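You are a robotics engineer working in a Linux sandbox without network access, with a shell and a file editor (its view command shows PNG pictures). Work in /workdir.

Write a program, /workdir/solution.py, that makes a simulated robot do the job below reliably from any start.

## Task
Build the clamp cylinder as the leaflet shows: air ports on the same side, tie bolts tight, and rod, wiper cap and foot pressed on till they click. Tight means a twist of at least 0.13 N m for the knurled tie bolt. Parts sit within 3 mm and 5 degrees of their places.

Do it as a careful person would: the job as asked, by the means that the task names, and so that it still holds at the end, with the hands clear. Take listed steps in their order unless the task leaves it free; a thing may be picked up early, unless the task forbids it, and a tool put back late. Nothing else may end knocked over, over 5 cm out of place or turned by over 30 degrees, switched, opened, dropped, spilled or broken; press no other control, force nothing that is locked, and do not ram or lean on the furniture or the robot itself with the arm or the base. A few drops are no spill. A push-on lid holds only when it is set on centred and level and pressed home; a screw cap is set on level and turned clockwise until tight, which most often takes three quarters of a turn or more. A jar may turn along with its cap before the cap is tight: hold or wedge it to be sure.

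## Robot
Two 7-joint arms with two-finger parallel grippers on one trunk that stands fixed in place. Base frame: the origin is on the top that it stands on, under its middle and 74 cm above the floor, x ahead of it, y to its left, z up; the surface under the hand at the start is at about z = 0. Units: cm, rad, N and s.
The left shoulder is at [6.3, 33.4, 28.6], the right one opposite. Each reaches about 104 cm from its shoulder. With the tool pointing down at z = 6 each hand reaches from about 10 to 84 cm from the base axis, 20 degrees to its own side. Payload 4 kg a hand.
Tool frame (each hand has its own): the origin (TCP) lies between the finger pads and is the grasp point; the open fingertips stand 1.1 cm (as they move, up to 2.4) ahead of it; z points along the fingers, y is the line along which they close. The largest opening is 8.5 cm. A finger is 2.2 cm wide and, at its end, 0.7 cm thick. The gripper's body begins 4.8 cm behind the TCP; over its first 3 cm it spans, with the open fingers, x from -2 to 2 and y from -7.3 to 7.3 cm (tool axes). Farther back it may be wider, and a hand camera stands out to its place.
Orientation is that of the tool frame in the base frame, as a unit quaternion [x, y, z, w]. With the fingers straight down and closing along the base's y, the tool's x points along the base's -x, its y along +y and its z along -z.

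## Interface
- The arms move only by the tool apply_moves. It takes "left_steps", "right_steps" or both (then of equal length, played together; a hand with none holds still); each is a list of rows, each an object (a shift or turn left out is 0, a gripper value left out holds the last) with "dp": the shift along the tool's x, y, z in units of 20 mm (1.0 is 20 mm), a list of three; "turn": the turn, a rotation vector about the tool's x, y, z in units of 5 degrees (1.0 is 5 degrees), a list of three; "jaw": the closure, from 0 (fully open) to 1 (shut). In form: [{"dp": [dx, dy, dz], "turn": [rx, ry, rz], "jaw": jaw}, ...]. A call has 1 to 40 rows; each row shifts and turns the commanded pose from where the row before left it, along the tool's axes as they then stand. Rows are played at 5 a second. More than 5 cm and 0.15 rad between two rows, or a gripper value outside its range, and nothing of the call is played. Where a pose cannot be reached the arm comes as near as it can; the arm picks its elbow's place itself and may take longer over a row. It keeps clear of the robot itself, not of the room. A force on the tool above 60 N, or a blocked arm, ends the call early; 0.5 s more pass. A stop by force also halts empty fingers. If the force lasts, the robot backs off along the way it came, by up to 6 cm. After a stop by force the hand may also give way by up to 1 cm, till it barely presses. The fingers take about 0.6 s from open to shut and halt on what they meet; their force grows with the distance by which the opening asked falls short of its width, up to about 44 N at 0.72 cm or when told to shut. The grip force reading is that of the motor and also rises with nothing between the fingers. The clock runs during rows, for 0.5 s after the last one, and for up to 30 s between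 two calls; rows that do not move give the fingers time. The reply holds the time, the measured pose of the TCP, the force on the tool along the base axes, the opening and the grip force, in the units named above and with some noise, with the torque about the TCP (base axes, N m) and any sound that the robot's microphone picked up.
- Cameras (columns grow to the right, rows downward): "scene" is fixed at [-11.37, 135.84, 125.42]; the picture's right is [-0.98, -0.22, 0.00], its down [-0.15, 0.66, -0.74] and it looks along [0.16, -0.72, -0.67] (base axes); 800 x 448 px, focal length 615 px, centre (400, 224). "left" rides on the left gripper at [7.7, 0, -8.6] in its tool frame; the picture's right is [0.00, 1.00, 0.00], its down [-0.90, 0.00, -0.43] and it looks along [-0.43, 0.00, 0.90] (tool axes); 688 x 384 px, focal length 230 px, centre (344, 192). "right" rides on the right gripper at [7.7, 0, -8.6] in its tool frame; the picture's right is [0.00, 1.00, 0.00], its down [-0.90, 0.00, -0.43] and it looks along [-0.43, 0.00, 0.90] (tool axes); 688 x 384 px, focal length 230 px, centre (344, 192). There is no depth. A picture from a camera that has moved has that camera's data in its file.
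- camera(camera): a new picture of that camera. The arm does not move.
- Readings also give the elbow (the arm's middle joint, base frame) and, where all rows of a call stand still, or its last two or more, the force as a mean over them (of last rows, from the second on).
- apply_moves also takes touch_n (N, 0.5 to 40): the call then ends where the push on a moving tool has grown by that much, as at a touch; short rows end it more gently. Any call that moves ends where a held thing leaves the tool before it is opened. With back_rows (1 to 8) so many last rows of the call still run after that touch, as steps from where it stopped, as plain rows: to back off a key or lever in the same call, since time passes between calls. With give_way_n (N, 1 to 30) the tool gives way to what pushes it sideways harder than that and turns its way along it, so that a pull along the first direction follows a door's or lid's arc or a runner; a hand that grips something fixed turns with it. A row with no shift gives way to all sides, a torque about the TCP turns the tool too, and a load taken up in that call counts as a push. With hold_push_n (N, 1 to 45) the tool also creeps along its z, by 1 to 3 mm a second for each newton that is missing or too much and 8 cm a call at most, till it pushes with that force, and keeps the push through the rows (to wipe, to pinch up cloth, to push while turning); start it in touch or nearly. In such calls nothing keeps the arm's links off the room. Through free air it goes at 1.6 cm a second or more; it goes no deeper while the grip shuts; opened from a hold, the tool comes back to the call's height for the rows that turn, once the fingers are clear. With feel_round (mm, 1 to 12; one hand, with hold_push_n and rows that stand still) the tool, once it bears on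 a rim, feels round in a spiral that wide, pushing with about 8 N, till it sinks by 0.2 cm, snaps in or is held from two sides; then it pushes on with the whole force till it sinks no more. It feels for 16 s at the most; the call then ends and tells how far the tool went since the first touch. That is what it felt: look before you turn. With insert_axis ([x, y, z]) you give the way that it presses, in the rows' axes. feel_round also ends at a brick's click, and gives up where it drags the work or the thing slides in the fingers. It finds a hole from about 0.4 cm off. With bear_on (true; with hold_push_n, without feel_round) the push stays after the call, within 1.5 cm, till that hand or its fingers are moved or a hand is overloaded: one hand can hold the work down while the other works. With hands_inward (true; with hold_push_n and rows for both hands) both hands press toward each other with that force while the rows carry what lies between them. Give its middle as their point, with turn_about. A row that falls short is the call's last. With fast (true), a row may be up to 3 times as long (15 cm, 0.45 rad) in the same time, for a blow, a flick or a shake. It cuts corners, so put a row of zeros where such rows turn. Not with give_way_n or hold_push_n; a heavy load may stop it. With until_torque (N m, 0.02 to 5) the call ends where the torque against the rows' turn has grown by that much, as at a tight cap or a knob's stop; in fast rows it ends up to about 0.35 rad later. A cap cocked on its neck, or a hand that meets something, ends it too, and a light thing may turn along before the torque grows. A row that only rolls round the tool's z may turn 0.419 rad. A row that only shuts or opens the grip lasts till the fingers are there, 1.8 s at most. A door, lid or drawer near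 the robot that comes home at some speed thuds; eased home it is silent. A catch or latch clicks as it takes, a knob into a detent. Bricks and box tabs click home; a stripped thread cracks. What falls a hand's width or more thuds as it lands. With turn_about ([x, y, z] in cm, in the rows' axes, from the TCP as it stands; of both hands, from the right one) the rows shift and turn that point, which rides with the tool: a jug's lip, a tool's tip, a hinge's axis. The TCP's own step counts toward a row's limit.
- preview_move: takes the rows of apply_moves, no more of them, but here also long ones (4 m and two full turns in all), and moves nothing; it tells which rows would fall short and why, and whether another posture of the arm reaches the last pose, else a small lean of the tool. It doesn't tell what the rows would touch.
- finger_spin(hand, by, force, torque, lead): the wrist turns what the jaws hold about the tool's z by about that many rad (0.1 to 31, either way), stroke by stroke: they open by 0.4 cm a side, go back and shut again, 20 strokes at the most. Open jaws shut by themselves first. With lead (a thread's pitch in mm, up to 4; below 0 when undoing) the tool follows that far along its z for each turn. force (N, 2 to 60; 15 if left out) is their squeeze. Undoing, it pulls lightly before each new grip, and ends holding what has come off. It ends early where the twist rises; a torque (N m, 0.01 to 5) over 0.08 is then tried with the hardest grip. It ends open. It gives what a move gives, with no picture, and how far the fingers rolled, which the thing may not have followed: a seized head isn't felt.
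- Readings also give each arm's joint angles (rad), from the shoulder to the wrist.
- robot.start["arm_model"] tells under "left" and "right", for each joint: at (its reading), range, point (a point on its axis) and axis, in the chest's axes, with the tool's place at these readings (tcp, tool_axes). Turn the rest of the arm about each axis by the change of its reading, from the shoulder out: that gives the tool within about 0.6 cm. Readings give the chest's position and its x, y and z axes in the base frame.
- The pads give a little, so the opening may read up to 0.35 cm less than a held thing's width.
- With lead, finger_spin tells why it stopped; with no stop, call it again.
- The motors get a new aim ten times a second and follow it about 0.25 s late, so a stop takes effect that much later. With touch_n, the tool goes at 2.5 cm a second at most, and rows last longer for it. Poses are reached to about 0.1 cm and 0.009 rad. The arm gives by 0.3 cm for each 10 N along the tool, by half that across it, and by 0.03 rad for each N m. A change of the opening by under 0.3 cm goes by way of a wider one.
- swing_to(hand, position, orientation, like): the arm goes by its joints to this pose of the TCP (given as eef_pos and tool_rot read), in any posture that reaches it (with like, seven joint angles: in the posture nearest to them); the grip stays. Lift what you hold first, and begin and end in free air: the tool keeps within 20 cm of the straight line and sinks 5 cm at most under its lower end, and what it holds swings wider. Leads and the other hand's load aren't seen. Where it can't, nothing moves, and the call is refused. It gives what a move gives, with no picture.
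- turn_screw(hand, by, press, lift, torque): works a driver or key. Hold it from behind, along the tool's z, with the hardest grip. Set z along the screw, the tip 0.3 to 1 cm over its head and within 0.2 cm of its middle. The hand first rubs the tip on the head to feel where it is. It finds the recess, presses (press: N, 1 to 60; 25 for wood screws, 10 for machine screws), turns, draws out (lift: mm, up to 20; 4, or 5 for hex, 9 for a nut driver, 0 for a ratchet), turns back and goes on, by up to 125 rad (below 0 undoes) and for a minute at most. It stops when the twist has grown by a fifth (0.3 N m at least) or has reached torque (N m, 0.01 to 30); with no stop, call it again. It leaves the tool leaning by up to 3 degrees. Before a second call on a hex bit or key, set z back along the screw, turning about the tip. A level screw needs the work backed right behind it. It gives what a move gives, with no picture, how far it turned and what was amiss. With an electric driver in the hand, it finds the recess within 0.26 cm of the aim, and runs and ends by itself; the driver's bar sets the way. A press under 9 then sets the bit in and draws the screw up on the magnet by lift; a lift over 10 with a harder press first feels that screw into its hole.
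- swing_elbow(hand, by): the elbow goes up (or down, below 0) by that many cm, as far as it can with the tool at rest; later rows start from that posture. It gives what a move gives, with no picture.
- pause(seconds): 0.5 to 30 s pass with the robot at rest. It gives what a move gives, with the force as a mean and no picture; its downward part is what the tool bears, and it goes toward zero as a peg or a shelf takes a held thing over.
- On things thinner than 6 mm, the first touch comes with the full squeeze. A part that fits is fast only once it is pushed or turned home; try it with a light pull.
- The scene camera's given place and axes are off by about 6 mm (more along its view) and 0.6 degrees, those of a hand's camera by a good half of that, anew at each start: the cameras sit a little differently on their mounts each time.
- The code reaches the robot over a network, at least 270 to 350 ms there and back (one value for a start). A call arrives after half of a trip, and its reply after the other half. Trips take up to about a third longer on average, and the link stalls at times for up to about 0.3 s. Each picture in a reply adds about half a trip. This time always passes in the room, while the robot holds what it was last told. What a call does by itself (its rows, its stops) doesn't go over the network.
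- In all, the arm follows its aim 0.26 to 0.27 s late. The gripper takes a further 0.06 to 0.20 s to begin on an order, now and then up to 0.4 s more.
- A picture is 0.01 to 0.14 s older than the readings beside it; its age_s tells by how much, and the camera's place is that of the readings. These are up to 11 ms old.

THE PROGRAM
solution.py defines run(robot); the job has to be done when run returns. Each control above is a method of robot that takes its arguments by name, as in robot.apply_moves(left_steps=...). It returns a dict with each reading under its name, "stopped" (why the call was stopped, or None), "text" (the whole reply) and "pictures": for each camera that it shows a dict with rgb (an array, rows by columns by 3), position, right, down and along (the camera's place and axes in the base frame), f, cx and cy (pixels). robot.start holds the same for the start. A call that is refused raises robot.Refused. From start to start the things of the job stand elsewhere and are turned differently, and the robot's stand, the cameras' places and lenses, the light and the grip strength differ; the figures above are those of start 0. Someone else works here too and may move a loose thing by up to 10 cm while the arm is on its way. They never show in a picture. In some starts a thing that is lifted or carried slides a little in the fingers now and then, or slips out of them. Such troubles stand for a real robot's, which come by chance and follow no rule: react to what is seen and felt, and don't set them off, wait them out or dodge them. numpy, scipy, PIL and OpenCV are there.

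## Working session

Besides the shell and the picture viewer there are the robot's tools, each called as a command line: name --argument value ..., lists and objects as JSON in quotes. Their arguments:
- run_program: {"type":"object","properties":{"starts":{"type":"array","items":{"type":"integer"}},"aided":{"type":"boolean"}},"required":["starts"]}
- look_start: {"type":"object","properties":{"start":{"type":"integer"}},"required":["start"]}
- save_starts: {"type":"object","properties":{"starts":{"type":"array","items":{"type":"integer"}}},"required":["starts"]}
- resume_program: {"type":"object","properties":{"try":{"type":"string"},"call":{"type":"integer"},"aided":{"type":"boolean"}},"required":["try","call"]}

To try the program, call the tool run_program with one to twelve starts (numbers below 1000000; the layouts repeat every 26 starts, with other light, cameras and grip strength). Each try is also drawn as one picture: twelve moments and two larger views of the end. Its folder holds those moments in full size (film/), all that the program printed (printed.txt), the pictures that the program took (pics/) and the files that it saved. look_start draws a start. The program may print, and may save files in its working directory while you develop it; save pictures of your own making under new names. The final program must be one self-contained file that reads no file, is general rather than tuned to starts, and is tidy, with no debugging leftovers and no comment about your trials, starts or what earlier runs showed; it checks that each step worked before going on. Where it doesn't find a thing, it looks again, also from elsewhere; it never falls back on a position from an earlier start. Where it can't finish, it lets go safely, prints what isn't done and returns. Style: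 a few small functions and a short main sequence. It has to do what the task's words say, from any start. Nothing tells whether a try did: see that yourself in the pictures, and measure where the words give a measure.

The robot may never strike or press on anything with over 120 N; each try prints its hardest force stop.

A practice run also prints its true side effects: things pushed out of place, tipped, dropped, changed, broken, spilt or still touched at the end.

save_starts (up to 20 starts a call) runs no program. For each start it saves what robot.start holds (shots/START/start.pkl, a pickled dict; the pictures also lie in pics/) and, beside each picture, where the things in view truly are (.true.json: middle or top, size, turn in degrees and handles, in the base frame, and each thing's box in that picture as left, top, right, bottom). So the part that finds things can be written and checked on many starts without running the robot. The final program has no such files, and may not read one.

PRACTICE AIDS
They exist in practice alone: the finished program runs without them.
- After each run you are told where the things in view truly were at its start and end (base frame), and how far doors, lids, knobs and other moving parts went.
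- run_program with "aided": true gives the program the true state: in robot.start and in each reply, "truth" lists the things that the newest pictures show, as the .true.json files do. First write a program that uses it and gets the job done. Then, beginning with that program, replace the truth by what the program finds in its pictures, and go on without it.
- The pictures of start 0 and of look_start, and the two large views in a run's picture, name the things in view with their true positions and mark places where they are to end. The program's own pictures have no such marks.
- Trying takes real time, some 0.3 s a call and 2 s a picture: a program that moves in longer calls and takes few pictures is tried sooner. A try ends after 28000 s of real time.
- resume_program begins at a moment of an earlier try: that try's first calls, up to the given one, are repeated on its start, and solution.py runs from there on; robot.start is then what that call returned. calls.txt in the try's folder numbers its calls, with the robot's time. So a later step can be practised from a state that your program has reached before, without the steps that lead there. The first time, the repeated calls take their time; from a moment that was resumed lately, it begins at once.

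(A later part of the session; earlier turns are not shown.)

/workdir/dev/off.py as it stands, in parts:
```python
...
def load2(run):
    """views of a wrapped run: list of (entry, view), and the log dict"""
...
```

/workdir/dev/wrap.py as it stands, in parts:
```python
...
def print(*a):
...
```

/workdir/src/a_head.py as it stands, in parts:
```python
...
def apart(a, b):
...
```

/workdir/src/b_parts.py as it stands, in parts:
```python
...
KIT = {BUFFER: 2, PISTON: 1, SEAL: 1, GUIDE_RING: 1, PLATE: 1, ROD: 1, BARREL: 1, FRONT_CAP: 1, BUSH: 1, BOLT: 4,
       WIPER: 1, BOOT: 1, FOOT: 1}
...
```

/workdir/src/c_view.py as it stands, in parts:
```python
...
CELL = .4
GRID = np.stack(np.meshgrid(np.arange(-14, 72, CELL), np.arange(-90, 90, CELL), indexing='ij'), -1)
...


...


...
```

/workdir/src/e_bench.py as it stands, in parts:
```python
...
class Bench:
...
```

```bash
cd /workdir && cat > tmp/deny.py <<'E'
exec(open('/workdir/tmp/stock.py').read().split('ims=[]')[0])
import collections
R=collections.defaultdict(list); G=collections.defaultdict(list)
for run in sys.argv[1:]:
    L,d=load2(run); T={}; sv=[]
    for e in L:
        if e['tag']!='look_from': break
        sv.append(e)
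    views=[e['view'] for e in sv[:10]+sv[16:]]
    for e in sv:
        for t in e['truth']: T[t['name'],tuple(t['centre'])]=t
    b=bench_of(d); b.map_out(views); last=d['centre']+[6,-39.9,0]; T['knurled tie bolt',0]=dict(name='knurled tie bolt',centre=last)
    for k in KIT:
        m=k.marks_at_rest; den=np.sort([likeness(v,[('mat',*m[0][1:4],1)]) for v in views],0)
        for s,p in peaks(agreed(views,m)*(b.open_mat if k.racked is None else b.rack_middle),.42):
            i,j=np.round((p-GRID[0,0])/CELL).astype(int)
            ok=min([apart(t['centre'],p) for t in T.values() if t['name']==k.name]+[99])<2
            other=[t['name'].split()[-1] for t in T.values() if apart(t['centre'],p)<2.5]
            (R if ok else G)[k.name].append('%.2f:%.2f/%.2f%s'%(s,den[-1,i,j],den[-2,i,j],'' if ok else '@%s%s'%(run[9:],other or p.round())))
for k in R: print(k,'TRUE',*R[k][:12],'\n     GHOST',*G[k])
E
python3 tmp/deny.py 014_start16 014_start21 014_start9 015_start16 015_start19 015_start21 015_start22 015_start4 015_start9
```

```text
yellow buffer TRUE 1.11:0.00/0.00 1.05:0.04/0.00 1.09:0.01/0.00 1.05:0.00/0.00 1.03:0.00/0.00 1.10:0.00/0.00 1.02:0.00/0.00 1.11:0.00/0.00 1.00:0.00/0.00 1.08:0.01/0.01 0.91:0.11/0.07 1.08:0.01/0.00 
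     GHOST
piston TRUE 1.17:0.03/0.00 1.18:0.02/0.01 1.18:0.01/0.00 1.16:0.00/0.00 1.17:0.00/0.00 1.17:0.01/0.00 1.17:0.01/0.00 1.14:0.02/0.01 1.17:0.00/0.00 
     GHOST 0.48:0.04/0.02@16['rod'] 0.43:0.46/0.45@21[ 30. -24.] 0.55:0.03/0.01@9['rod'] 0.44:0.00/0.00@19['rod']
blue piston seal TRUE 1.15:0.00/0.00 1.16:0.00/0.00 1.13:0.00/0.00 1.09:0.00/0.00 1.15:0.00/0.00 1.14:0.00/0.00 1.01:0.00/0.00 1.09:0.02/0.00 1.10:0.00/0.00 
     GHOST 0.43:0.67/0.65@16[16. -8.] 0.42:0.68/0.66@16[ 19. -11.] 0.43:0.65/0.64@16[ 19. -10.] 0.43:0.66/0.66@16[17. -8.]
black guide ring TRUE 1.19:0.20/0.13 1.22:0.17/0.15 1.15:0.10/0.09 1.17:0.18/0.16 1.12:0.20/0.19 1.14:0.16/0.14 1.15:0.24/0.17 1.14:0.11/0.11 1.16:0.10/0.08 
     GHOST 0.59:0.63/0.61@16[36. 26.] 0.55:0.61/0.61@16[34. 26.] 0.45:0.78/0.77@16['boot'] 0.44:0.80/0.79@16['boot'] 0.56:0.70/0.69@21[36. 45.] 0.46:0.70/0.69@9[27. -3.] 0.48:0.62/0.61@16[36. 26.] 0.48:0.78/0.70@16['boot'] 0.48:0.76/0.71@16['boot'] 0.46:0.66/0.64@16[34. 26.] 0.48:0.64/0.61@19['boot'] 0.43:0.70/0.56@19['boot'] 0.57:0.68/0.66@21[36. 45.] 0.57:0.64/0.62@22[46. 28.] 0.42:0.67/0.60@22['boot'] 0.43:0.70/0.68@9['boot']
piston plate TRUE 1.20:0.02/0.01 1.17:0.01/0.01 1.18:0.01/0.01 1.21:0.03/0.03 1.24:0.01/0.00 1.21:0.07/0.03 1.19:0.01/0.01 1.07:0.12/0.09 1.15:0.01/0.01 
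     GHOST 0.58:0.57/0.55@16[31. 54.] 0.57:0.58/0.54@16[37. 54.] 0.57:0.58/0.54@16[39. 54.] 0.56:0.62/0.54@16[20. 54.] 0.56:0.62/0.54@16[24. 54.] 0.56:0.69/0.67@16[32. 32.] 0.56:0.61/0.55@16[16. 54.] 0.56:0.62/0.54@16[18. 54.] 0.56:0.62/0.62@16[36. 34.] 0.56:0.51/0.49@16[ 30. -74.] 0.55:0.63/0.56@16[ 18. -74.] 0.55:0.58/0.54@16[43. 54.] 0.55:0.58/0.54@16[46. 54.] 0.55:0.66/0.65@16[33. 26.] 0.55:0.59/0.54@16[56. 54.] 0.55:0.64/0.63@16[32. 30.] 0.55:0.59/0.54@16[60. 54.] 0.55:0.61/0.61@16[38. 34.] 0.54:0.64/0.63@16[36. 26.] 0.54:0.55/0.50@16[ 22. -74.] 0.54:0.51/0.48@16[ 40. -74.] 0.54:0.57/0.56@16[ 48. -23.] 0.54:0.51/0.48@16[ 44. -74.] 0.54:0.55/0.46@16[10. 54.] 0.54:0.51/0.48@16[ 36. -74.] 0.53:0.54/0.53@16[-8. 14.] 0.53:0.54/0.54@16[ -8. -14.] 0.53:0.54/0.53@16[ -8. -12.] 0.53:0.54/0.53@16[-8. 10.] 0.52:0.49/0.49@16[40. 30.] 0.52:0.58/0.53@16[50. 54.] 0.51:0.75/0.72@16[ 50. -26.] 0.51:0.55/0.45@16[  3. -74.] 0.51:0.62/0.52@16[  0. -74.] 0.51:0.55/0.45@16[  6. -74.] 0.50:0.72/0.72@16[49. 18.] 0.50:0.53/0.52@16[39. 27.] 0.49:0.62/0.61@16[48. 15.] 0.49:0.59/0.58@16[48. -4.] 0.48:0.61/0.61@16[ 48. -16.] 0.48:0.61/0.61@16[ 48. -13.] 0.48:0.66/0.64@16['foot'] 0.47:0.63/0.63@16[48.  3.] 0.47:0.75/0.66@16['foot'] 0.44:0.62/0.61@16[48. 11.] 0.44:0.62/0.61@16[48.  9.] 0.43:0.73/0.72@16[ 33. -62.] 0.42:0.73/0.72@16[14. 22.] 0.66:0.56/0.51@21[-13.  11.] 0.65:0.56/0.51@21[-13.  15.] 0.63:0.58/0.52@21[-13. -10.] 0.58:0.61/0.59@21[ 28. -49.] 0.58:0.61/0.60@21[ 32. -49.] 0.57:0.59/0.53@21[ 13. -49.] 0.56:0.62/0.53@21[-13. -14.] 0.56:0.65/0.59@21[ 18. -49.] 0.56:0.54/0.53@21[36. 79.] 0.56:0.63/0.60@21[ 47. -49.] 0.56:0.53/0.53@21[28. 79.] 0.55:0.61/0.60@21[ 43. -49.] 0.55:0.62/0.60@21[ 36. -49.] 0.55:0.61/0.60@21[ 40. -49.] 0.55:0.53/0.53@21[32. 79.] 0.55:0.66/0.59@21[ 21. -49.] 0.55:0.66/0.60@21[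 24. -49.] 0.54:0.54/0.54@21[42. 79.] 0.54:0.55/0.54@21[44. 79.] 0.54:0.54/0.54@21[46. 79.] 0.53:0.56/0.54@21[ 10. -49.] 0.53:0.65/0.61@21[39. 52.] 0.52:0.62/0.47@21[ 0. 78.] 0.52:0.59/0.53@21[14. 79.] 0.52:0.81/0.80@21[ 41. -11.] 0.52:0.61/0.52@21[ 52. -49.] 0.52:0.60/0.59@21[40. -7.] 0.52:0.60/0.56@21[ 57. -12.] 0.52:0.70/0.64@21['foot'] 0.52:0.61/0.52@21[ 60. -49.] 0.52:0.73/0.67@21['foot'] 0.51:0.59/0.50@21[31. 50.] 0.51:0.60/0.52@21[19. 78.] 0.51:0.61/0.52@21[ 58. -49.] 0.51:0.59/0.58@21[48. 32.] 0.51:0.59/0.58@21[ 60. -10.] 0.50:0.57/0.57@21[45. 30.] 0.50:0.61/0.59@21[41.  3.] 0.50:0.79/0.63@21[32. 54.] 0.49:0.60/0.60@21[42.  9.] 0.49:0.60/0.58@21[42. 12.] 0.49:0.60/0.59@21[36. 46.] 0.49:0.60/0.59@21[43. 18.] 0.49:0.64/0.61@21[44. 26.] 0.48:0.62/0.60@21[43. 16.] 0.48:0.61/0.58@21[44. 28.] 0.48:0.61/0.59@21[44. 22.] 0.48:0.61/0.60@21[41. -0.] 0.47:0.55/0.50@21[32. 47.] 0.47:0.56/0.34@21[  7. -49.] 0.46:0.58/0.52@21[57. 31.] 0.46:0.58/0.53@21[51. 32.] 0.46:0.58/0.53@21[54. 32.] 0.46:0.57/0.51@21[60. 31.] 0.44:0.60/0.59@21[60. -8.] 0.44:0.59/0.58@21[ 45. -11.] 0.57:0.57/0.54@9[34. 69.] 0.57:0.57/0.54@9[32. 69.] 0.57:0.57/0.55@9[28. 69.] 0.56:0.55/0.48@9[18. 69.] 0.56:0.55/0.48@9[25. 69.] 0.56:0.55/0.48@9[22. 69.] 0.56:0.55/0.49@9[20. 69.] 0.56:0.55/0.49@9[15. 69.] 0.56:0.59/0.48@9[ 16. -59.] 0.56:0.59/0.59@9[ 28. -59.] 0.56:0.59/0.59@9[ 30. -59.] 0.56:0.59/0.59@9[ 34. -59.] 0.55:0.59/0.58@9[ 37. -59.] 0.55:0.59/0.57@9[ 26. -59.] 0.55:0.57/0.54@9[41. 69.] 0.55:0.57/0.54@9[43. 69.] 0.55:0.59/0.59@9[ 41. -59.] 0.55:0.57/0.54@9[45. 69.] 0.54:0.59/0.48@9[ 19. -59.] 0.54:0.59/0.48@9[ 22. -59.] 0.54:0.72/0.64@9[15. 23.] 0.53:0.60/0.58@9[ 48. -17.] 0.50:0.84/0.76@9[48. 25.] 0.49:0.62/0.61@9[48. -8.] 0.48:0.57/0.55@9[17. 16.] 0.48:0.59/0.58@9[14. 14.] 0.48:0.59/0.57@9[48. 17.]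 0.48:0.58/0.57@9[48. 21.] 0.47:0.61/0.61@9[48. 10.] 0.47:0.61/0.61@9[48.  3.] 0.45:0.84/0.82@9[ 49. -20.] 0.45:0.61/0.55@9[ 9. 17.] 0.44:0.74/0.74@9[ 49. -31.] 0.43:0.61/0.61@9[48.  6.] 0.59:0.63/0.55@16[ 7. 54.] 0.57:0.55/0.55@16[32. 54.] 0.57:0.62/0.56@16[11. 54.] 0.57:0.62/0.56@16[14. 54.] 0.57:0.52/0.50@16[ 11. -74.] 0.57:0.52/0.50@16[  8. -74.] 0.57:0.62/0.55@16[17. 54.] 0.56:0.55/0.54@16[37. 54.] 0.56:0.56/0.54@16[39. 54.] 0.56:0.51/0.47@16[ -0. -74.] 0.56:0.61/0.60@16[35. 34.] 0.56:0.51/0.47@16[  2. -74.] 0.55:0.52/0.49@16[ 20. -74.] 0.55:0.53/0.48@16[ 23. -74.] 0.55:0.69/0.69@16[33. 26.] 0.55:0.54/0.52@16[-8. 26.] 0.55:0.52/0.50@16[ 18. -74.] 0.55:0.52/0.50@16[ 14. -74.] 0.55:0.54/0.52@16[-8. 29.] 0.55:0.49/0.47@16[ -8. -24.] 0.55:0.54/0.54@16[-8. 14.] 0.55:0.55/0.53@16[ 33. -74.] 0.54:0.55/0.48@16[27. 54.] 0.54:0.61/0.60@16[38. 34.] 0.54:0.55/0.53@16[ 37. -74.] 0.54:0.50/0.46@16[ -8. -27.] 0.54:0.55/0.53@16[ 40. -74.] 0.54:0.49/0.46@16[ -8. -30.] 0.54:0.53/0.53@16[ -8. -69.] 0.54:0.54/0.54@16[ -8. -14.] 0.54:0.55/0.52@16[ 42. -74.] 0.53:0.64/0.62@16[36. 26.] 0.52:0.68/0.65@16[32. 33.] 0.52:0.62/0.52@16[-2. 54.] 0.51:0.56/0.47@16[53. 54.] 0.51:0.56/0.47@16[50. 54.] 0.51:0.56/0.47@16[60. 54.] 0.51:0.56/0.47@16[58. 54.] 0.50:0.61/0.61@16[48. 15.] 0.49:0.66/0.64@16['foot'] 0.48:0.63/0.58@16[ -2. -33.] 0.48:0.64/0.63@16[ 48. -23.] 0.47:0.72/0.57@16[ 32. -62.] 0.47:1.00/1.00@16[  7. -41.] 0.47:1.00/1.00@16[  5. -44.] 0.46:0.51/0.51@16[39. 27.] 0.46:0.83/0.71@16[ 49. -26.] 0.46:0.49/0.49@16[40. 30.] 0.46:0.61/0.61@16[ 48. -13.] 0.45:1.00/1.00@16[  1. -52.] 0.45:1.00/1.00@16[  2. -49.] 0.44:0.39/0.36@16[ -8. -72.] 0.44:0.62/0.61@16[48.  9.] 0.43:0.72/0.70@16[14. 21.] 0.43:0.64/0.63@16[48.  3.] 0.43:1.00/1.00@16[ 6. 43.] 0.43:0.71/0.71@16[14. 24.] 0.42:1.00/1.00@16[ 3.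 48.] 0.42:0.81/0.78@16[48. 18.] 0.74:0.50/0.48@19[-13.  29.] 0.73:0.51/0.50@19[-13.  17.] 0.73:0.51/0.50@19[-13.  14.] 0.72:0.50/0.48@19[-13.  33.] 0.71:0.52/0.50@19[-13.  11.] 0.69:0.53/0.51@19[-13. -25.] 0.69:0.52/0.51@19[-13. -27.] 0.66:0.54/0.52@19[-13. -11.] 0.63:0.50/0.31@19[-13. -36.] 0.58:0.56/0.48@19[ 7. 59.] 0.58:0.57/0.48@19[12. 59.] 0.57:0.57/0.47@19[ 2. 59.] 0.57:0.52/0.47@19[ 13. -69.] 0.57:0.52/0.47@19[  8. -69.] 0.57:0.49/0.49@19[ -4. -68.] 0.56:0.56/0.48@19[21. 59.] 0.56:0.59/0.55@19[36. 59.] 0.56:0.54/0.52@19[ 33. -69.] 0.56:0.53/0.52@19[ 37. -69.] 0.56:0.54/0.53@19[ 39. -69.] 0.56:0.56/0.48@19[16. 59.] 0.56:0.59/0.55@19[32. 59.] 0.56:0.59/0.56@19[34. 59.] 0.55:0.52/0.46@19[ 18. -69.] 0.55:0.69/0.64@19[15. 23.] 0.54:0.58/0.50@19[ -1. -68.] 0.54:0.59/0.50@19[  2. -68.] 0.54:0.63/0.62@19[59. 23.] 0.54:0.64/0.59@19[11. 16.] 0.53:0.93/0.92@19[39. 26.] 0.52:0.59/0.52@19[45. 59.] 0.52:0.59/0.52@19[42. 59.] 0.52:0.59/0.52@19[50. 59.] 0.52:0.78/0.71@19[13. 14.] 0.52:0.54/0.45@19[ 47. -69.] 0.52:0.59/0.53@19[54. 59.] 0.52:0.63/0.60@19[56. 26.] 0.52:0.60/0.53@19[58. 59.] 0.52:1.00/1.00@19[ 7. 41.] 0.52:1.00/1.00@19[  7. -42.] 0.52:0.60/0.53@19[62. 59.] 0.51:0.62/0.61@19[38. 22.] 0.51:1.00/1.00@19[ 6. 44.] 0.51:0.75/0.75@19[ 41. -19.] 0.51:0.52/0.46@19[ 28. -69.] 0.50:1.00/1.00@19[ 3. 48.] 0.50:1.00/1.00@19[ 4. 46.] 0.50:0.69/0.68@19[10. 20.] 0.50:0.62/0.61@19[ 39. -15.] 0.50:0.63/0.62@19[ 60. -15.] 0.50:0.54/0.53@19[38. 13.] 0.49:1.00/1.00@19[  2. -50.] 0.48:0.77/0.62@19['foot'] 0.48:0.65/0.58@19[ -2. -33.] 0.47:0.61/0.61@19[38. 19.] 0.47:0.61/0.61@19[39.  3.] 0.46:0.64/0.53@19[ 57. -18.] 0.46:0.65/0.63@19[39. -4.] 0.44:0.64/0.43@19['foot'] 0.44:0.61/0.61@19[59.  9.] 0.43:0.72/0.72@19[35. 10.] 0.43:1.00/0.68@19[ 53. -26.] 0.43:0.61/0.41@19[53. 26.] 0.43:0.66/0.66@19[38.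  8.] 0.75:0.52/0.51@21[-13.  10.] 0.74:0.48/0.47@21[-13.  67.] 0.73:0.52/0.50@21[-13.  16.] 0.73:0.48/0.48@21[-13.  64.] 0.73:0.49/0.48@21[-13.  61.] 0.73:0.49/0.49@21[-13. -32.] 0.73:0.50/0.50@21[-13. -22.] 0.73:0.50/0.49@21[-13. -20.] 0.73:0.51/0.48@21[-13.  26.] 0.73:0.52/0.52@21[-13.  22.] 0.73:0.50/0.49@21[-13. -16.] 0.73:0.51/0.48@21[-13.  74.] 0.72:0.47/0.47@21[-13.  71.] 0.72:0.52/0.48@21[-13. -10.] 0.72:0.54/0.52@21[-13. -12.] 0.72:0.55/0.49@21[-13. -26.] 0.71:0.48/0.47@21[-13.  56.] 0.71:0.52/0.50@21[-13.  34.] 0.71:0.48/0.47@21[-13.  48.] 0.70:0.53/0.48@21[-13.  40.] 0.70:0.47/0.46@21[-13.  52.] 0.70:0.52/0.48@21[-13.  36.] 0.66:0.95/0.77@21['foot'] 0.59:0.65/0.55@21[  7. -49.] 0.59:0.60/0.51@21[ 7. 79.] 0.58:0.65/0.55@21[ 18. -49.] 0.58:0.65/0.54@21[ 15. -49.] 0.58:0.65/0.64@21[ 32. -49.] 0.58:0.61/0.50@21[12. 79.] 0.58:0.61/0.51@21[10. 79.] 0.58:0.65/0.55@21[ 11. -49.] 0.58:0.64/0.64@21[ 37. -49.] 0.58:0.65/0.64@21[ 41. -49.] 0.57:0.64/0.55@21[ 23. -49.] 0.57:0.60/0.51@21[ 0. 79.] 0.57:0.98/0.81@21[ 24. -22.] 0.56:0.51/0.50@21[33. 79.] 0.56:0.66/0.55@21[ 26. -49.] 0.54:0.64/0.55@21[ 45. -49.] 0.54:0.64/0.55@21[ 48. -49.] 0.54:0.64/0.54@21[ 52. -49.] 0.54:1.00/1.00@21[  7. -41.] 0.53:0.61/0.57@21[ 57. -12.] 0.53:0.62/0.59@21[ 60. -10.] 0.53:0.63/0.54@21[ 55. -49.] 0.53:0.63/0.59@21[38. 53.] 0.52:0.66/0.60@21[ -2. -33.] 0.52:0.61/0.59@21[45. 30.] 0.52:0.59/0.58@21[40. -7.] 0.51:0.70/0.68@21[ 19. -20.] 0.51:0.58/0.58@21[44. 28.] 0.50:0.59/0.58@21[44. 25.] 0.50:0.60/0.60@21[ 42. -10.] 0.50:0.58/0.47@21[ -0. -49.] 0.50:0.59/0.59@21[42.  9.] 0.50:0.61/0.60@21[41.  3.] 0.50:0.61/0.60@21[41.  0.] 0.49:0.68/0.66@21[-8. 78.] 0.49:0.61/0.60@21[43. 16.] 0.49:0.86/0.85@21[ 40. -11.] 0.48:0.61/0.60@21[40. -3.] 0.48:0.61/0.60@21[42. 13.] 0.47:1.00/1.00@21[ 41. -14.] 0.47:0.60/0.50@21[48.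 32.] 0.47:0.54/0.54@21[32. 46.] 0.47:1.00/1.00@21[ 23. -31.] 0.47:0.56/0.51@21[31. 49.] 0.47:0.60/0.59@21[35. 46.] 0.47:0.63/0.51@21[55. 32.] 0.47:1.00/1.00@21[ 46. -30.] 0.47:0.64/0.59@21[60. -8.] 0.47:0.62/0.50@21[51. 32.] 0.46:0.59/0.56@21[ 54. -12.] 0.46:0.87/0.63@21[34. 54.] 0.46:0.85/0.62@21[32. 54.] 0.46:0.59/0.52@21[62. 30.] 0.45:0.63/0.58@21[61. -1.] 0.45:0.63/0.58@21[62.  2.] 0.45:0.63/0.58@21[62.  6.] 0.45:0.56/0.56@21[38. 47.] 0.45:0.62/0.58@21[62.  9.] 0.44:1.00/1.00@21[ 6. 41.] 0.43:0.60/0.57@21[63. 12.] 0.43:0.58/0.52@21[ 48. -11.] 0.43:1.00/1.00@21[ 2. 49.] 0.42:1.00/1.00@21[ 27. -32.] 0.42:0.63/0.58@21[61. -4.] 0.42:0.75/0.74@21[ 9. 17.] 0.60:0.63/0.56@22[ 7. 54.] 0.58:0.56/0.55@22[34. 54.] 0.58:0.56/0.56@22[32. 54.] 0.58:0.56/0.49@22[ 10. -74.] 0.58:0.56/0.49@22[  8. -74.] 0.57:0.63/0.55@22[16. 54.] 0.57:0.63/0.55@22[18. 54.] 0.56:0.49/0.48@22[ -8. -25.] 0.55:0.48/0.48@22[ -8. -29.] 0.55:0.55/0.54@22[ 33. -74.] 0.55:0.55/0.49@22[ 19. -74.] 0.55:0.55/0.49@22[ 22. -74.] 0.55:0.55/0.54@22[ 37. -74.] 0.55:0.55/0.54@22[ 36. -74.] 0.55:0.55/0.54@22[ 40. -74.] 0.55:0.55/0.47@22[ -1. -74.] 0.55:0.55/0.50@22[ 16. -74.] 0.55:0.55/0.53@22[-8. 28.] 0.55:0.56/0.47@22[  2. -74.] 0.55:0.49/0.47@22[ -8. -69.] 0.55:0.50/0.46@22[ -8. -14.] 0.55:0.55/0.53@22[-8. 14.] 0.54:0.56/0.48@22[27. 54.] 0.54:0.55/0.47@22[24. 54.] 0.53:0.68/0.66@22['foot'] 0.53:0.54/0.52@22[ -8. -66.] 0.53:0.55/0.47@22[ 1. 54.] 0.52:1.00/1.00@22[  7. -41.] 0.52:0.56/0.48@22[48. 54.] 0.52:0.56/0.48@22[52. 54.] 0.51:0.56/0.48@22[61. 54.] 0.51:0.56/0.49@22[54. 54.] 0.51:0.56/0.48@22[45. 54.] 0.51:0.57/0.48@22[58. 54.] 0.51:1.00/1.00@22[  4. -46.] 0.51:0.68/0.64@22['foot'] 0.51:1.00/1.00@22[ 6. 42.] 0.51:0.64/0.58@22[48. 36.] 0.50:0.60/0.58@22[ -2. -33.] 0.50:1.00/1.00@22[  1. -51.] 0.49:1.00/1.00@22[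 -0. -54.] 0.49:1.00/1.00@22[ 2. 49.] 0.49:0.54/0.54@22[40. 34.] 0.47:0.57/0.53@22[58.  6.] 0.47:0.57/0.53@22[61.  6.] 0.47:0.57/0.53@22[54.  6.] 0.47:0.59/0.58@22[47.  4.] 0.47:0.50/0.48@22[42. 30.] 0.46:0.61/0.59@22[ 45. -14.] 0.46:0.60/0.58@22[ 44. -18.] 0.45:0.62/0.58@22[46. -6.] 0.45:0.67/0.61@22[42. 37.] 0.45:0.60/0.59@22[46.  1.] 0.45:0.59/0.58@22[ 45. -10.] 0.45:0.59/0.58@22[ 44. -25.] 0.44:0.36/0.35@22[ -8. -72.] 0.44:0.68/0.61@22[ 44. -37.] 0.44:0.55/0.53@22[48. 30.] 0.44:0.59/0.55@22[50.  7.] 0.44:0.56/0.54@22[45. 29.] 0.44:0.84/0.82@22[48.  8.] 0.43:0.62/0.59@22[46. -2.] 0.58:0.61/0.54@4[ 10. -44.] 0.56:0.49/0.44@4[ 9. 84.] 0.56:0.48/0.44@4[11. 84.] 0.56:0.58/0.53@4[-8. 69.] 0.56:0.54/0.53@4[-8. 18.] 0.55:0.55/0.53@4[-8. 24.] 0.55:0.54/0.53@4[-8. 15.] 0.55:0.54/0.53@4[-8. 20.] 0.55:0.48/0.47@4[ -8. -13.] 0.55:0.54/0.53@4[-8. 12.] 0.55:0.47/0.47@4[ -8. -17.] 0.54:0.55/0.54@4[ -8. -20.] 0.54:0.64/0.63@4[ 42. -44.] 0.54:0.62/0.60@4['foot'] 0.54:0.62/0.54@4[ 20. -44.] 0.54:0.49/0.46@4[ -8. -28.] 0.53:0.64/0.62@4[ 32. -44.] 0.53:0.64/0.62@4[ 36. -44.] 0.53:0.62/0.54@4[ 24. -44.] 0.53:0.62/0.54@4[ 27. -44.] 0.52:0.59/0.54@4[63. -4.] 0.52:0.64/0.55@4[ 47. -44.] 0.51:0.73/0.70@4['foot'] 0.51:0.54/0.51@4[ 2. 83.] 0.49:0.64/0.63@4[36. 46.] 0.49:0.51/0.48@4[34. 44.] 0.48:0.68/0.65@4[ 28. -27.] 0.48:0.68/0.44@4[ 4. 42.] 0.48:0.63/0.62@4[46. -1.] 0.47:0.66/0.66@4[39. 46.] 0.47:0.65/0.60@4[42. 44.] 0.47:0.53/0.35@4[ -8. -33.] 0.46:0.57/0.56@4[36. 38.] 0.46:0.53/0.50@4[32. 84.] 0.45:0.85/0.83@4[46. -4.] 0.45:0.63/0.62@4[46.  7.] 0.44:0.61/0.60@4[47. 20.] 0.43:0.49/0.46@4[ -8. -25.] 0.43:0.57/0.54@4[33. 40.] 0.43:0.65/0.64@4[46. 16.] 0.42:0.72/0.43@4[-0. 46.] 0.57:0.53/0.45@9[ 8. 69.] 0.57:0.53/0.45@9[  1. -59.] 0.57:0.57/0.54@9[ 33. -59.] 0.57:0.56/0.54@9[ 36. -59.] 0.57:0.54/0.48@9[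  9. -59.] 0.57:0.53/0.46@9[12. 69.] 0.56:0.61/0.55@9[  7. -58.] 0.56:0.53/0.51@9[-8. 17.] 0.56:0.53/0.52@9[-8. 12.] 0.56:0.52/0.51@9[-8. 30.] 0.56:0.54/0.48@9[ 14. -59.] 0.56:0.53/0.52@9[-8. 20.] 0.55:0.54/0.53@9[38. 69.] 0.55:0.54/0.48@9[ 18. -59.] 0.55:0.54/0.53@9[34. 69.] 0.55:0.76/0.68@9[15. 23.] 0.55:0.54/0.53@9[40. 69.] 0.55:0.54/0.51@9[ -8. -21.] 0.55:0.54/0.52@9[ -8. -18.] 0.55:0.54/0.47@9[ 21. -59.] 0.55:0.54/0.53@9[32. 69.] 0.55:0.54/0.52@9[ -8. -26.] 0.55:0.55/0.52@9[ -8. -24.] 0.54:0.53/0.47@9[46. 69.] 0.54:0.54/0.47@9[24. 69.] 0.54:0.54/0.46@9[19. 69.] 0.54:0.54/0.47@9[21. 69.] 0.54:0.59/0.50@9[-1. 68.] 0.54:0.53/0.43@9[ 4. 69.] 0.53:0.54/0.48@9[ 27. -59.] 0.51:0.57/0.47@9[ 45. -59.] 0.50:0.57/0.47@9[ 47. -59.] 0.50:0.65/0.64@9[ 48. -16.] 0.49:0.76/0.68@9[ 8. 22.] 0.48:0.57/0.57@9[14. 14.] 0.48:0.65/0.63@9[47. 21.] 0.47:0.89/0.73@9[11. 24.] 0.47:0.56/0.47@9[ 54. -59.] 0.47:0.54/0.34@9[ -8. -33.] 0.47:0.61/0.59@9[ 9. 16.] 0.47:0.61/0.57@9[-7. 65.] 0.47:0.61/0.61@9[48.  2.] 0.46:0.62/0.61@9[48. -6.] 0.46:0.63/0.61@9[10. 15.] 0.46:0.54/0.51@9[ -8. -11.] 0.45:1.00/1.00@9[  7. -41.] 0.45:1.00/1.00@9[ 7. 41.] 0.45:1.00/1.00@9[  4. -46.] 0.45:0.48/0.45@9[ -8. -30.] 0.44:0.67/0.60@9[ -2. -33.] 0.44:0.88/0.77@9[48. 25.] 0.44:0.60/0.59@9[48.  8.] 0.44:1.00/1.00@9[-2. 56.] 0.44:0.68/0.65@9[ 49. -31.] 0.43:0.65/0.61@9['foot'] 0.43:0.66/0.66@9['foot'] 0.42:0.83/0.79@9[ 48. -20.]
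< truncated lines 11-16 >
...0.58/0.57@21[44. 18.] 0.44:1.00/1.00@21[52. 40.] 0.44:0.59/0.57@21[43. 16.] 0.44:0.79/0.76@21['plate'] 0.44:1.00/0.97@21[50. 38.] 0.43:0.61/0.60@21[42. 11.] 0.42:0.57/0.46@21[60. 31.] 0.65:1.00/0.58@22[  3. -42.] 0.64:0.55/0.45@22[52.  7.] 0.61:0.35/0.19@22[ 10. -74.] 0.61:0.19/0.16@22[-8. 26.] 0.61:0.97/0.52@22[ 3. 41.] 0.61:0.20/0.19@22[ -8. -24.] 0.61:0.19/0.16@22[-8. 13.] 0.60:0.19/0.19@22[ -8. -28.] 0.60:0.43/0.31@22[13. 54.] 0.60:0.29/0.12@22[ 16. -74.] 0.60:0.29/0.11@22[ 21. -74.] 0.59:0.21/0.17@22[ -8. -12.] 0.59:0.43/0.30@22[22. 54.] 0.59:0.34/0.13@22[ 3. 55.] 0.59:0.36/0.34@22[ 36. -74.] 0.59:0.35/0.14@22[  2. -74.] 0.59:0.53/0.40@22[ 7. 53.] 0.58:0.45/0.43@22[36. 54.] 0.58:0.45/0.43@22[39. 54.] 0.58:0.46/0.15@22[ -6. -58.] 0.57:0.43/0.36@22[31. 54.] 0.56:0.44/0.32@22[47. 54.] 0.56:0.45/0.33@22[54. 54.] 0.56:0.45/0.33@22[55. 54.] 0.56:0.45/0.33@22[57. 54.] 0.56:0.45/0.33@22[59. 54.] 0.55:0.14/0.09@22[ -9. -64.] 0.53:0.80/0.29@22['bush'] 0.51:0.42/0.00@22[ 61. -43.] 0.50:0.54/0.44@22[59.  6.] 0.50:0.20/0.11@22[-8. 19.] 0.50:0.89/0.78@22[ 10. -26.] 0.49:0.55/0.45@22[56.  6.] 0.49:0.89/0.78@22[  7. -26.] 0.46:0.23/0.17@22[ -8. -18.] 0.46:0.35/0.07@22[ -0. -37.] 0.44:0.29/0.23@22[-1. 36.] 0.43:0.60/0.59@22[ 45. -11.] 0.43:0.60/0.59@22[ 45. -15.] 0.43:0.66/0.59@22[ -1. -31.] 0.61:0.18/0.16@4[-8. 18.] 0.61:0.19/0.17@4[ -8. -14.] 0.60:0.52/0.39@4[ 12. -44.] 0.59:0.73/0.73@4['foot'] 0.59:0.19/0.17@4[ -8. -28.] 0.58:0.55/0.45@4[50. -4.] 0.58:0.53/0.39@4[ 20. -44.] 0.57:0.54/0.53@4[ 40. -44.] 0.57:0.54/0.40@4[ 44. -44.] 0.57:0.54/0.40@4[ 42. -44.] 0.57:0.54/0.53@4[ 35. -44.] 0.56:0.71/0.54@4['foot'] 0.55:0.97/0.81@4[52. -7.] 0.55:0.49/0.38@4[60. -4.] 0.54:0.63/0.41@4['plate'] 0.54:0.20/0.17@4[ -8. -24.] 0.52:1.00/1.00@4[ 54. -11.] 0.51:0.29/0.13@4[10.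 83.] 0.50:0.16/0.12@4[-8. 28.] 0.47:0.66/0.13@4[54. 43.] 0.46:0.88/0.80@4[  6. -26.] 0.46:0.87/0.78@4[  9. -26.] 0.44:0.18/0.08@4[-9. 66.] 0.42:0.34/0.09@4[ -1. -36.] 0.64:1.00/0.52@9[  3. -42.] 0.62:0.17/0.15@9[ -8. -19.] 0.61:0.18/0.15@9[ -8. -24.] 0.61:0.18/0.15@9[-8. 16.] 0.61:0.35/0.17@9[10. 69.] 0.60:0.59/0.40@9[52. 24.] 0.60:0.53/0.43@9[ 53. -20.] 0.60:0.40/0.27@9[ 10. -59.] 0.60:0.40/0.27@9[ 19. -59.] 0.60:0.40/0.27@9[ 16. -59.] 0.59:0.35/0.12@9[ 3. 69.] 0.59:0.43/0.40@9[ 35. -59.] 0.59:0.36/0.35@9[37. 69.] 0.59:0.35/0.18@9[18. 69.] 0.59:0.35/0.19@9[22. 69.] 0.59:0.34/0.15@9[  3. -59.] 0.59:0.35/0.26@9[42. 69.] 0.58:0.40/0.27@9[ 24. -59.] 0.57:0.40/0.27@9[ 26. -59.] 0.57:0.31/0.10@9[-8. 59.] 0.57:0.40/0.27@9[ 28. -59.] 0.57:0.43/0.41@9[ 39. -59.] 0.57:0.43/0.27@9[ 46. -59.] 0.57:0.97/0.49@9[ 3. 41.] 0.57:0.43/0.27@9[ 50. -59.] 0.56:0.23/0.23@9[-8. 29.] 0.53:0.18/0.18@9[ -8. -28.] 0.51:0.72/0.71@9['foot'] 0.51:0.24/0.21@9[-8. 24.] 0.49:0.58/0.03@9[56. 24.] 0.49:0.53/0.21@9[ 57. -20.] 0.48:0.33/0.12@9[ -0. -37.] 0.47:0.25/0.22@9[ -8. -14.] 0.47:0.61/0.61@9[ 48. -16.] 0.45:0.60/0.59@9[48.  6.] 0.44:0.60/0.60@9[48.  2.] 0.44:0.09/0.05@9[ -9. -33.] 0.43:0.62/0.62@9[48. -7.] 0.43:0.63/0.62@9[47. 18.]
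bronze bush TRUE 1.03:0.01/0.01 1.02:0.08/0.07 0.98:0.13/0.02 1.00:0.07/0.07 1.10:0.00/0.00 1.03:0.05/0.02 0.60:0.01/0.00 0.88:0.06/0.03 1.00:0.22/0.11 
     GHOST 0.60:0.13/0.12@16['barrel'] 0.56:0.57/0.51@16[ 50. -24.] 0.43:0.31/0.30@16[50. 16.] 0.71:0.03/0.02@21['foot'] 0.68:0.47/0.41@21[42. -9.] 0.51:0.28/0.27@21[47. 31.] 0.46:0.52/0.34@21[61. 30.] 0.45:1.00/1.00@21[42. 12.] 0.44:0.99/0.88@21[32. 45.] 0.42:1.00/1.00@21[ 30. -29.] 0.42:0.50/0.43@21[32. 49.] 0.61:0.14/0.12@9['barrel'] 0.63:1.00/1.00@16[ 32. -30.] 0.50:0.29/0.28@16['barrel'] 0.48:0.20/0.15@16['barrel'] 0.54:0.33/0.25@19['barrel'] 0.53:0.31/0.25@19['barrel'] 0.46:0.17/0.16@19['barrel'] 0.44:0.43/0.38@19[41. 25.] 0.44:1.00/0.49@19[57. 24.] 0.43:0.35/0.08@19[21. 41.] 0.71:0.02/0.01@21['foot'] 0.65:0.34/0.33@21[42. -9.] 0.58:1.00/0.60@21[ 9. 17.] 0.56:0.08/0.04@21[47. 31.] 0.53:1.00/1.00@21[ 26. -10.] 0.51:1.00/1.00@21[24.  0.] 0.49:0.33/0.24@21['cap'] 0.48:1.00/0.59@21[11. 18.] 0.47:1.00/1.00@21[42. 11.] 0.44:1.00/0.22@21[63. 29.] 0.43:0.64/0.47@21[37. 52.] 0.43:1.00/0.94@21[42.  2.] 0.61:0.40/0.39@22['barrel'] 0.46:0.16/0.08@22[24. 12.] 0.45:1.00/1.00@22[ 32. -30.] 0.68:0.13/0.08@4['barrel'] 0.52:0.99/0.87@4[37. 28.] 0.52:0.17/0.13@9[19.  7.] 0.52:0.34/0.31@9['barrel'] 0.49:0.22/0.22@9['barrel']
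knurled tie bolt TRUE 1.00:0.10/0.08 0.99:0.06/0.03 0.99:0.12/0.04 0.97:0.05/0.00 1.08:0.01/0.00 1.08:0.01/0.00 1.08:0.01/0.00 1.08:0.01/0.01 1.06:0.01/0.00 1.06:0.00/0.00 1.05:0.00/0.00 1.04:0.00/0.00 
     GHOST 0.85:0.70/0.64@16['rod'] 0.69:1.00/1.00@16['piston'] 0.61:1.00/0.97@16[ 38. -27.] 0.49:1.00/1.00@16['piston'] 0.44:1.00/0.66@16[ 38. -18.] 0.77:0.45/0.44@21['rod'] 0.68:0.67/0.38@21[34. -8.] 0.65:1.00/0.88@21[34.  6.] 0.64:0.80/0.67@21[33. -2.] 0.49:0.90/0.35@21['piston'] 0.47:1.00/1.00@21[30. -1.] 0.45:1.00/1.00@21['piston'] 0.93:0.44/0.15@9['rod'] 0.70:1.00/1.00@9['piston'] 0.52:1.00/0.31@16[ 40. -24.] 0.49:1.00/0.70@16[ 40. -27.] 0.49:0.29/0.03@16['rod'] 0.66:1.00/0.33@19['rod'] 0.57:0.18/0.00@19[ 34. -17.] 0.48:0.01/0.00@19[ 36. -21.] 0.90:1.00/0.99@21['piston'] 0.84:1.00/1.00@21['rod'] 0.63:0.97/0.51@21[33. -3.] 0.60:0.52/0.26@21[35.  0.] 0.51:1.00/0.20@21[36.  3.] 0.79:1.00/1.00@22[ 40. -25.] 0.71:0.24/0.07@22['rod'] 0.62:0.97/0.33@22['rod'] 0.58:1.00/1.00@22[ 39. -21.] 0.62:0.42/0.24@4['rod'] 0.52:0.67/0.21@4[39.  4.] 0.46:1.00/1.00@4['piston'] 0.74:1.00/0.81@9[ 40. -10.] 0.66:0.55/0.06@9['rod'] 0.55:1.00/0.90@9[ 39. -14.]
red wiper cap TRUE 1.15:0.00/0.00 1.12:0.00/0.00 1.11:0.01/0.00 1.11:0.00/0.00 1.15:0.00/0.00 1.11:0.00/0.00 1.11:0.00/0.00 1.09:0.00/0.00 1.07:0.03/0.00 
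     GHOST
dust boot TRUE 1.00:0.19/0.12 0.87:0.23/0.22 0.99:0.28/0.20 1.00:0.29/0.20 0.85:0.10/0.02 0.90:0.26/0.12 0.87:0.07/0.05 0.85:0.17/0.17 0.87:0.15/0.14 
     GHOST 0.61:0.54/0.49@16['ring'] 0.60:0.75/0.73@16['ring'] 0.55:0.88/0.85@21['ring'] 0.53:0.69/0.67@21['ring'] 0.58:0.53/0.47@9['ring'] 0.55:0.57/0.52@9['ring'] 0.61:0.47/0.47@16['ring'] 0.50:0.84/0.58@19['ring'] 0.50:0.74/0.61@21['ring'] 0.48:0.91/0.75@21['ring'] 0.51:0.55/0.44@22['ring'] 0.50:0.38/0.37@4['ring'] 0.50:0.42/0.39@4['ring'] 0.54:0.55/0.51@9['ring'] 0.54:0.75/0.58@9['ring']
clamp foot TRUE 1.25:0.01/0.00 1.27:0.00/0.00 1.24:0.00/0.00 1.25:0.15/0.00 1.26:0.00/0.00 1.27:0.01/0.00 1.28:0.00/0.00 1.24:0.03/0.00 1.22:0.00/0.00 
     GHOST 0.81:0.07/0.06@16[35. 32.] 0.80:0.00/0.00@16[34. 28.] 0.73:0.03/0.01@16['cap'] 0.72:0.00/0.00@16['cap'] 0.63:0.54/0.44@16[ 49. -23.] 0.60:0.16/0.14@16[50. 16.] 0.55:0.44/0.39@16[30. 54.] 0.55:0.44/0.39@16[33. 54.] 0.55:0.44/0.37@16[40. 54.] 0.54:0.44/0.38@16[47. 54.] 0.54:0.03/0.00@16[ 30. -73.] 0.54:0.45/0.38@16[45. 54.] 0.54:0.62/0.00@16[21. 53.] 0.54:1.00/0.38@16[ 17. -72.] 0.54:0.00/0.00@16[ -8. -12.] 0.54:0.00/0.00@16[-8. 11.] 0.54:0.00/0.00@16[-8. 15.] 0.54:0.00/0.00@16[ -8. -15.] 0.54:0.59/0.00@16[15. 53.] 0.54:0.00/0.00@16[ 36. -74.] 0.54:0.00/0.00@16[ 45. -74.] 0.54:0.00/0.00@16[ 40. -74.] 0.51:0.70/0.06@16[59. 53.] 0.51:0.69/0.06@16[56. 53.] 0.51:0.71/0.06@16[54. 53.] 0.50:0.41/0.36@16['plate'] 0.47:0.74/0.74@16[ 48. -15.] 0.71:0.11/0.01@21[36. 52.] 0.69:0.01/0.01@21[38. 48.] 0.67:0.09/0.02@21[47. 31.] 0.64:0.12/0.01@21['cap'] 0.62:0.00/0.00@21['cap'] 0.61:0.11/0.01@21[ 58. -11.] 0.59:0.21/0.20@21[42. -8.] 0.55:1.00/0.59@21[ 14. -48.] 0.55:0.01/0.01@21[35. 78.] 0.54:0.01/0.01@21[29. 78.] 0.54:0.01/0.01@21[46. 78.] 0.54:0.01/0.01@21[44. 78.] 0.54:0.01/0.01@21[39.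 78.] 0.54:1.00/1.00@21[ 30. -48.] 0.54:0.01/0.00@21[-12.  12.] 0.53:0.63/0.23@21[ 24. -49.] 0.53:0.66/0.63@21[ 47. -49.] 0.53:0.01/0.00@21[-12. -10.] 0.50:0.64/0.01@21[ 58. -49.] 0.50:1.00/1.00@21[ 45. -14.] 0.50:0.00/0.00@21[-13. -14.] 0.49:1.00/1.00@21[ 44. -12.] 0.44:0.06/0.01@21[13. 79.] 0.43:0.50/0.01@21[61. 30.] 0.68:0.01/0.00@9[17. 18.] 0.65:0.00/0.00@9['cap'] 0.65:0.01/0.00@9[14. 16.] 0.62:0.01/0.00@9['cap'] 0.56:0.28/0.10@9[ 50. -18.] 0.54:0.07/0.02@9[32. 68.] 0.54:0.59/0.57@9[ 29. -58.] 0.54:0.60/0.58@9[ 32. -58.] 0.54:0.59/0.00@9[ 16. -58.] 0.54:0.08/0.02@9[29. 68.] 0.54:0.56/0.00@9[ 22. -58.] 0.54:0.42/0.00@9[16. 68.] 0.54:0.00/0.00@9[40. 69.] 0.54:0.00/0.00@9[39. 69.] 0.54:0.41/0.00@9[22. 68.] 0.54:0.42/0.00@9[24. 68.] 0.54:0.58/0.56@9[ 37. -58.] 0.54:0.00/0.00@9[45. 69.] 0.54:0.59/0.58@9[ 40. -58.] 0.49:0.13/0.13@9[50. 23.] 0.43:0.89/0.82@9[28. 38.] 0.80:0.08/0.07@16[35. 32.] 0.76:0.00/0.00@16[34. 28.] 0.71:0.00/0.00@16['cap'] 0.70:0.03/0.01@16['cap'] 0.55:0.01/0.00@16[ -7. -22.] 0.55:0.53/0.44@16[40. 53.] 0.55:0.55/0.46@16[34. 53.] 0.55:0.03/0.00@16[ 37. -73.] 0.54:0.00/0.00@16[-7. 26.] 0.54:0.23/0.00@16[ 11. -72.] 0.54:0.01/0.00@16[-7. 14.] 0.54:0.47/0.00@16[12. 53.] 0.54:0.00/0.00@16[-7. 24.] 0.54:0.46/0.00@16[19. 53.] 0.54:0.00/0.00@16[ -7. -27.] 0.54:0.01/0.00@16[ -7. -25.] 0.53:0.46/0.00@16[24. 53.] 0.53:0.47/0.00@16[16. 53.] 0.53:0.01/0.00@16[-7. 11.] 0.53:0.48/0.00@16[ 8. 53.] 0.53:0.01/0.00@16[ -7. -12.] 0.52:0.67/0.33@16['plate'] 0.52:0.00/0.00@16[ -7. -66.] 0.52:1.00/0.98@16[  5. -41.] 0.51:0.57/0.33@16[14. 22.] 0.49:0.07/0.00@16[ 16. -72.] 0.48:0.06/0.00@16[ 22. -72.] 0.47:0.25/0.03@16[50. 17.] 0.47:0.03/0.02@16[ -6. -60.] 0.46:0.43/0.07@16[ 52. -26.] 0.44:1.00/1.00@16[ 3. 44.] 0.43:0.21/0.00@16[  1. -72.] 0.43:0.11/0.00@16[47. 54.] 0.42:0.12/0.00@16[50.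 54.] 0.42:0.14/0.00@16[62. 54.] 0.75:0.00/0.00@19[15. 20.] 0.73:0.03/0.01@19[12. 17.] 0.63:0.00/0.00@19[16. 15.] 0.63:0.00/0.00@19[18. 18.] 0.57:1.00/1.00@19[ 4. 43.] 0.57:0.36/0.35@19[42. 25.] 0.57:1.00/0.97@19[36. 11.] 0.56:1.00/1.00@19[ 2. 46.] 0.56:0.15/0.05@19[ 42. -17.] 0.56:1.00/0.00@19[ 52. -23.] 0.55:0.05/0.01@19[36. 59.] 0.55:0.01/0.01@19[ 40. -68.] 0.54:0.59/0.00@19[ 8. 58.] 0.54:0.58/0.00@19[15. 58.] 0.54:0.60/0.00@19[20. 58.] 0.54:0.00/0.00@19[ 36. -68.] 0.54:0.01/0.00@19[-12. -20.] 0.54:0.34/0.01@19[ 12. -67.] 0.54:0.00/0.00@19[ 33. -68.] 0.54:1.00/1.00@19[  5. -41.] 0.54:0.01/0.00@19[-12. -24.] 0.54:0.04/0.01@19[-11.  30.] 0.54:0.01/0.00@19[-12.  12.] 0.54:0.03/0.01@19[-11.  25.] 0.54:0.61/0.03@19[  9. -67.] 0.54:1.00/1.00@19[  3. -45.] 0.53:0.01/0.00@19[-12.  15.] 0.53:0.01/0.00@19[-12. -11.] 0.51:1.00/1.00@19[ 43. -21.] 0.50:1.00/1.00@19[ 44. -24.] 0.49:1.00/0.97@19[ 10. -27.] 0.48:1.00/0.85@19[ 58. -16.] 0.47:0.87/0.15@19[57. 24.] 0.46:0.15/0.00@19[ 22. -68.] 0.45:0.22/0.01@19[47. 58.] 0.45:0.21/0.01@19[45. 58.] 0.45:0.43/0.16@19[ -3. -66.] 0.45:0.22/0.01@19[53. 58.] 0.45:0.22/0.01@19[50. 58.] 0.44:0.00/0.00@19[-12. -35.] 0.44:0.22/0.01@19[58. 58.] 0.43:0.96/0.14@19[ 2. 57.] 0.71:0.02/0.01@21[ 58. -11.] 0.67:0.04/0.01@21[37. 52.] 0.65:0.08/0.06@21[42. -9.] 0.62:0.01/0.01@21[38. 48.] 0.60:0.01/0.01@21['cap'] 0.59:0.01/0.01@21['cap'] 0.56:0.74/0.74@21[46. 32.] 0.56:1.00/1.00@21[  5. -41.] 0.55:1.00/0.52@21[ 18. -47.] 0.55:0.07/0.06@21[-11.  67.] 0.55:0.09/0.08@21[-11.  64.] 0.55:1.00/0.98@21[ 10. -27.] 0.55:0.01/0.01@21[-12.  14.] 0.55:0.01/0.01@21[-12.  18.] 0.55:0.01/0.01@21[-12.  24.] 0.55:1.00/0.55@21[ 21. -47.] 0.55:0.66/0.02@21[ 11. -48.] 0.55:1.00/1.00@21[ 39. -47.] 0.55:0.67/0.01@21[  9. -48.] 0.55:0.66/0.02@21[ 14. -48.] 0.54:0.01/0.00@21[-12. -29.]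 0.54:0.01/0.00@21[-12. -13.] 0.54:0.00/0.00@21[-12. -15.] 0.54:1.00/1.00@21[ 35. -47.] 0.54:0.12/0.01@21[-12.  55.] 0.54:0.01/0.01@21[-12.   9.] 0.54:0.01/0.01@21[-12.  32.] 0.54:0.65/0.02@21[ 25. -48.] 0.54:0.00/0.00@21[-12. -22.] 0.54:0.02/0.01@21[34. 78.] 0.54:1.00/0.79@21[  8. -47.] 0.54:0.12/0.01@21[-12.  40.] 0.53:0.45/0.42@21[ 38. -49.] 0.53:0.43/0.41@21[ 42. -49.] 0.52:1.00/0.50@21[ 8. 76.] 0.51:1.00/1.00@21[ 47. -23.] 0.49:0.90/0.82@21[10. 17.] 0.48:0.08/0.03@21[-11.  75.] 0.48:1.00/1.00@21[ 44. -14.] 0.48:1.00/0.01@21[50. 33.] 0.48:0.21/0.08@21[ -1. -35.] 0.46:1.00/1.00@21[ 2. 44.] 0.45:0.13/0.10@21[-11.  49.] 0.44:0.86/0.08@21[12. 77.] 0.43:0.15/0.01@21[ 2. 78.] 0.71:0.00/0.00@22[47. 35.] 0.64:0.00/0.00@22[48. 31.] 0.61:0.01/0.00@22['cap'] 0.56:0.00/0.00@22[44. 30.] 0.56:0.05/0.02@22[49.  6.] 0.55:1.00/1.00@22[ 2. 45.] 0.55:1.00/1.00@22[  4. -44.] 0.55:1.00/1.00@22[ 4. 42.] 0.55:0.56/0.44@22[33. 53.] 0.55:1.00/1.00@22[  1. -48.] 0.55:0.46/0.00@22[11. 53.] 0.54:0.54/0.42@22[40. 53.] 0.54:0.00/0.00@22[-7. 10.] 0.54:0.57/0.43@22[38. 53.] 0.54:0.01/0.00@22[-7. 25.] 0.54:0.56/0.45@22[36. 53.] 0.54:0.44/0.00@22[22. 53.] 0.54:0.01/0.00@22[ -7. -12.] 0.54:0.01/0.00@22[ -7. -26.] 0.54:0.01/0.00@22[ -7. -22.] 0.54:0.62/0.02@22[  9. -72.] 0.54:0.46/0.00@22[17. 53.] 0.54:0.00/0.00@22[ -7. -30.] 0.54:0.01/0.00@22[ -7. -65.] 0.54:0.45/0.00@22[24. 53.] 0.54:0.47/0.00@22[ 8. 53.] 0.54:0.00/0.00@22[ 37. -73.] 0.54:0.01/0.00@22[-7. 14.] 0.54:0.00/0.00@22[ 33. -73.] 0.53:0.01/0.00@22[-7. 30.] 0.53:1.00/0.90@22[ 8. 51.] 0.49:0.02/0.02@22[ -6. -60.] 0.47:1.00/1.00@22[  9. -26.] 0.46:0.14/0.01@22[ 22. -72.] 0.46:0.16/0.01@22[ 19. -72.] 0.45:1.00/0.05@22[ 47. -40.] 0.43:0.12/0.00@22[51. 54.] 0.43:0.13/0.00@22[61. 54.] 0.43:0.14/0.00@22[57. 54.] 0.43:0.12/0.00@22[47. 54.] 0.42:0.21/0.00@22[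 2. 54.] 0.68:0.00/0.00@4[40. 42.] 0.58:0.12/0.00@4['cap'] 0.58:0.00/0.00@4['cap'] 0.58:0.00/0.00@4[40. 39.] 0.54:0.00/0.00@4[-7. 18.] 0.54:0.01/0.00@4[-7. 23.] 0.54:0.01/0.00@4[-7. 11.] 0.54:0.01/0.00@4[ -7. -11.] 0.54:0.00/0.00@4[ -7. -19.] 0.54:0.00/0.00@4[ -7. -16.] 0.54:0.01/0.00@4[ -7. -14.] 0.53:0.01/0.00@4[ -7. -27.] 0.53:0.01/0.00@4[-7. 65.] 0.53:0.00/0.00@4[ -7. -30.] 0.53:0.41/0.00@4[ 11. -44.] 0.53:0.45/0.01@4[ 16. -44.] 0.53:0.46/0.01@4[ 19. -44.] 0.53:0.42/0.00@4[  8. -44.] 0.52:1.00/0.87@4[ 11. -42.] 0.52:0.60/0.53@4[ 42. -44.] 0.51:0.59/0.49@4[ 33. -44.] 0.50:0.25/0.02@4[49. -3.] 0.50:0.49/0.01@4[ 27. -44.] 0.49:0.00/0.00@4[-7. 32.] 0.48:0.32/0.01@4[63. -4.] 0.48:0.08/0.00@4[10. 82.] 0.67:0.00/0.00@9['cap'] 0.64:0.01/0.00@9[14. 16.] 0.59:0.01/0.01@9[17. 18.] 0.55:0.49/0.00@9[ 22. -58.] 0.55:0.00/0.00@9[ -7. -17.] 0.54:0.48/0.00@9[  9. -58.] 0.54:0.64/0.52@9[ 36. -58.] 0.54:0.49/0.00@9[ 14. -58.] 0.54:0.02/0.01@9['cap'] 0.54:0.01/0.00@9[39. 68.] 0.54:0.00/0.00@9[-7. 29.] 0.54:0.01/0.01@9[-7. 17.] 0.54:0.00/0.00@9[ -7. -22.] 0.54:0.01/0.00@9[36. 68.] 0.54:0.01/0.00@9[33. 68.] 0.54:0.00/0.00@9[-7. 11.] 0.54:0.62/0.01@9[12. 67.] 0.54:0.62/0.01@9[ 8. 67.] 0.54:0.01/0.00@9[-7. 14.] 0.53:0.01/0.00@9[ -7. -26.] 0.52:1.00/1.00@9[  4. -42.] 0.51:0.09/0.01@9[-7. 60.] 0.48:0.01/0.00@9[ -7. -31.] 0.47:0.11/0.04@9[ 50. -18.] 0.47:0.00/0.00@9[-7. -9.] 0.46:0.03/0.00@9[45. 68.] 0.45:1.00/1.00@9[ 1. 47.] 0.45:0.40/0.21@9[50. 24.] 0.45:0.07/0.00@9[ 27. -58.] 0.45:0.17/0.00@9[24. 68.] 0.45:0.16/0.00@9[22. 68.] 0.44:1.00/0.89@9[ 4. 41.] 0.44:0.20/0.00@9[  1. -58.] 0.42:0.16/0.00@9[ 47. -58.]
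```

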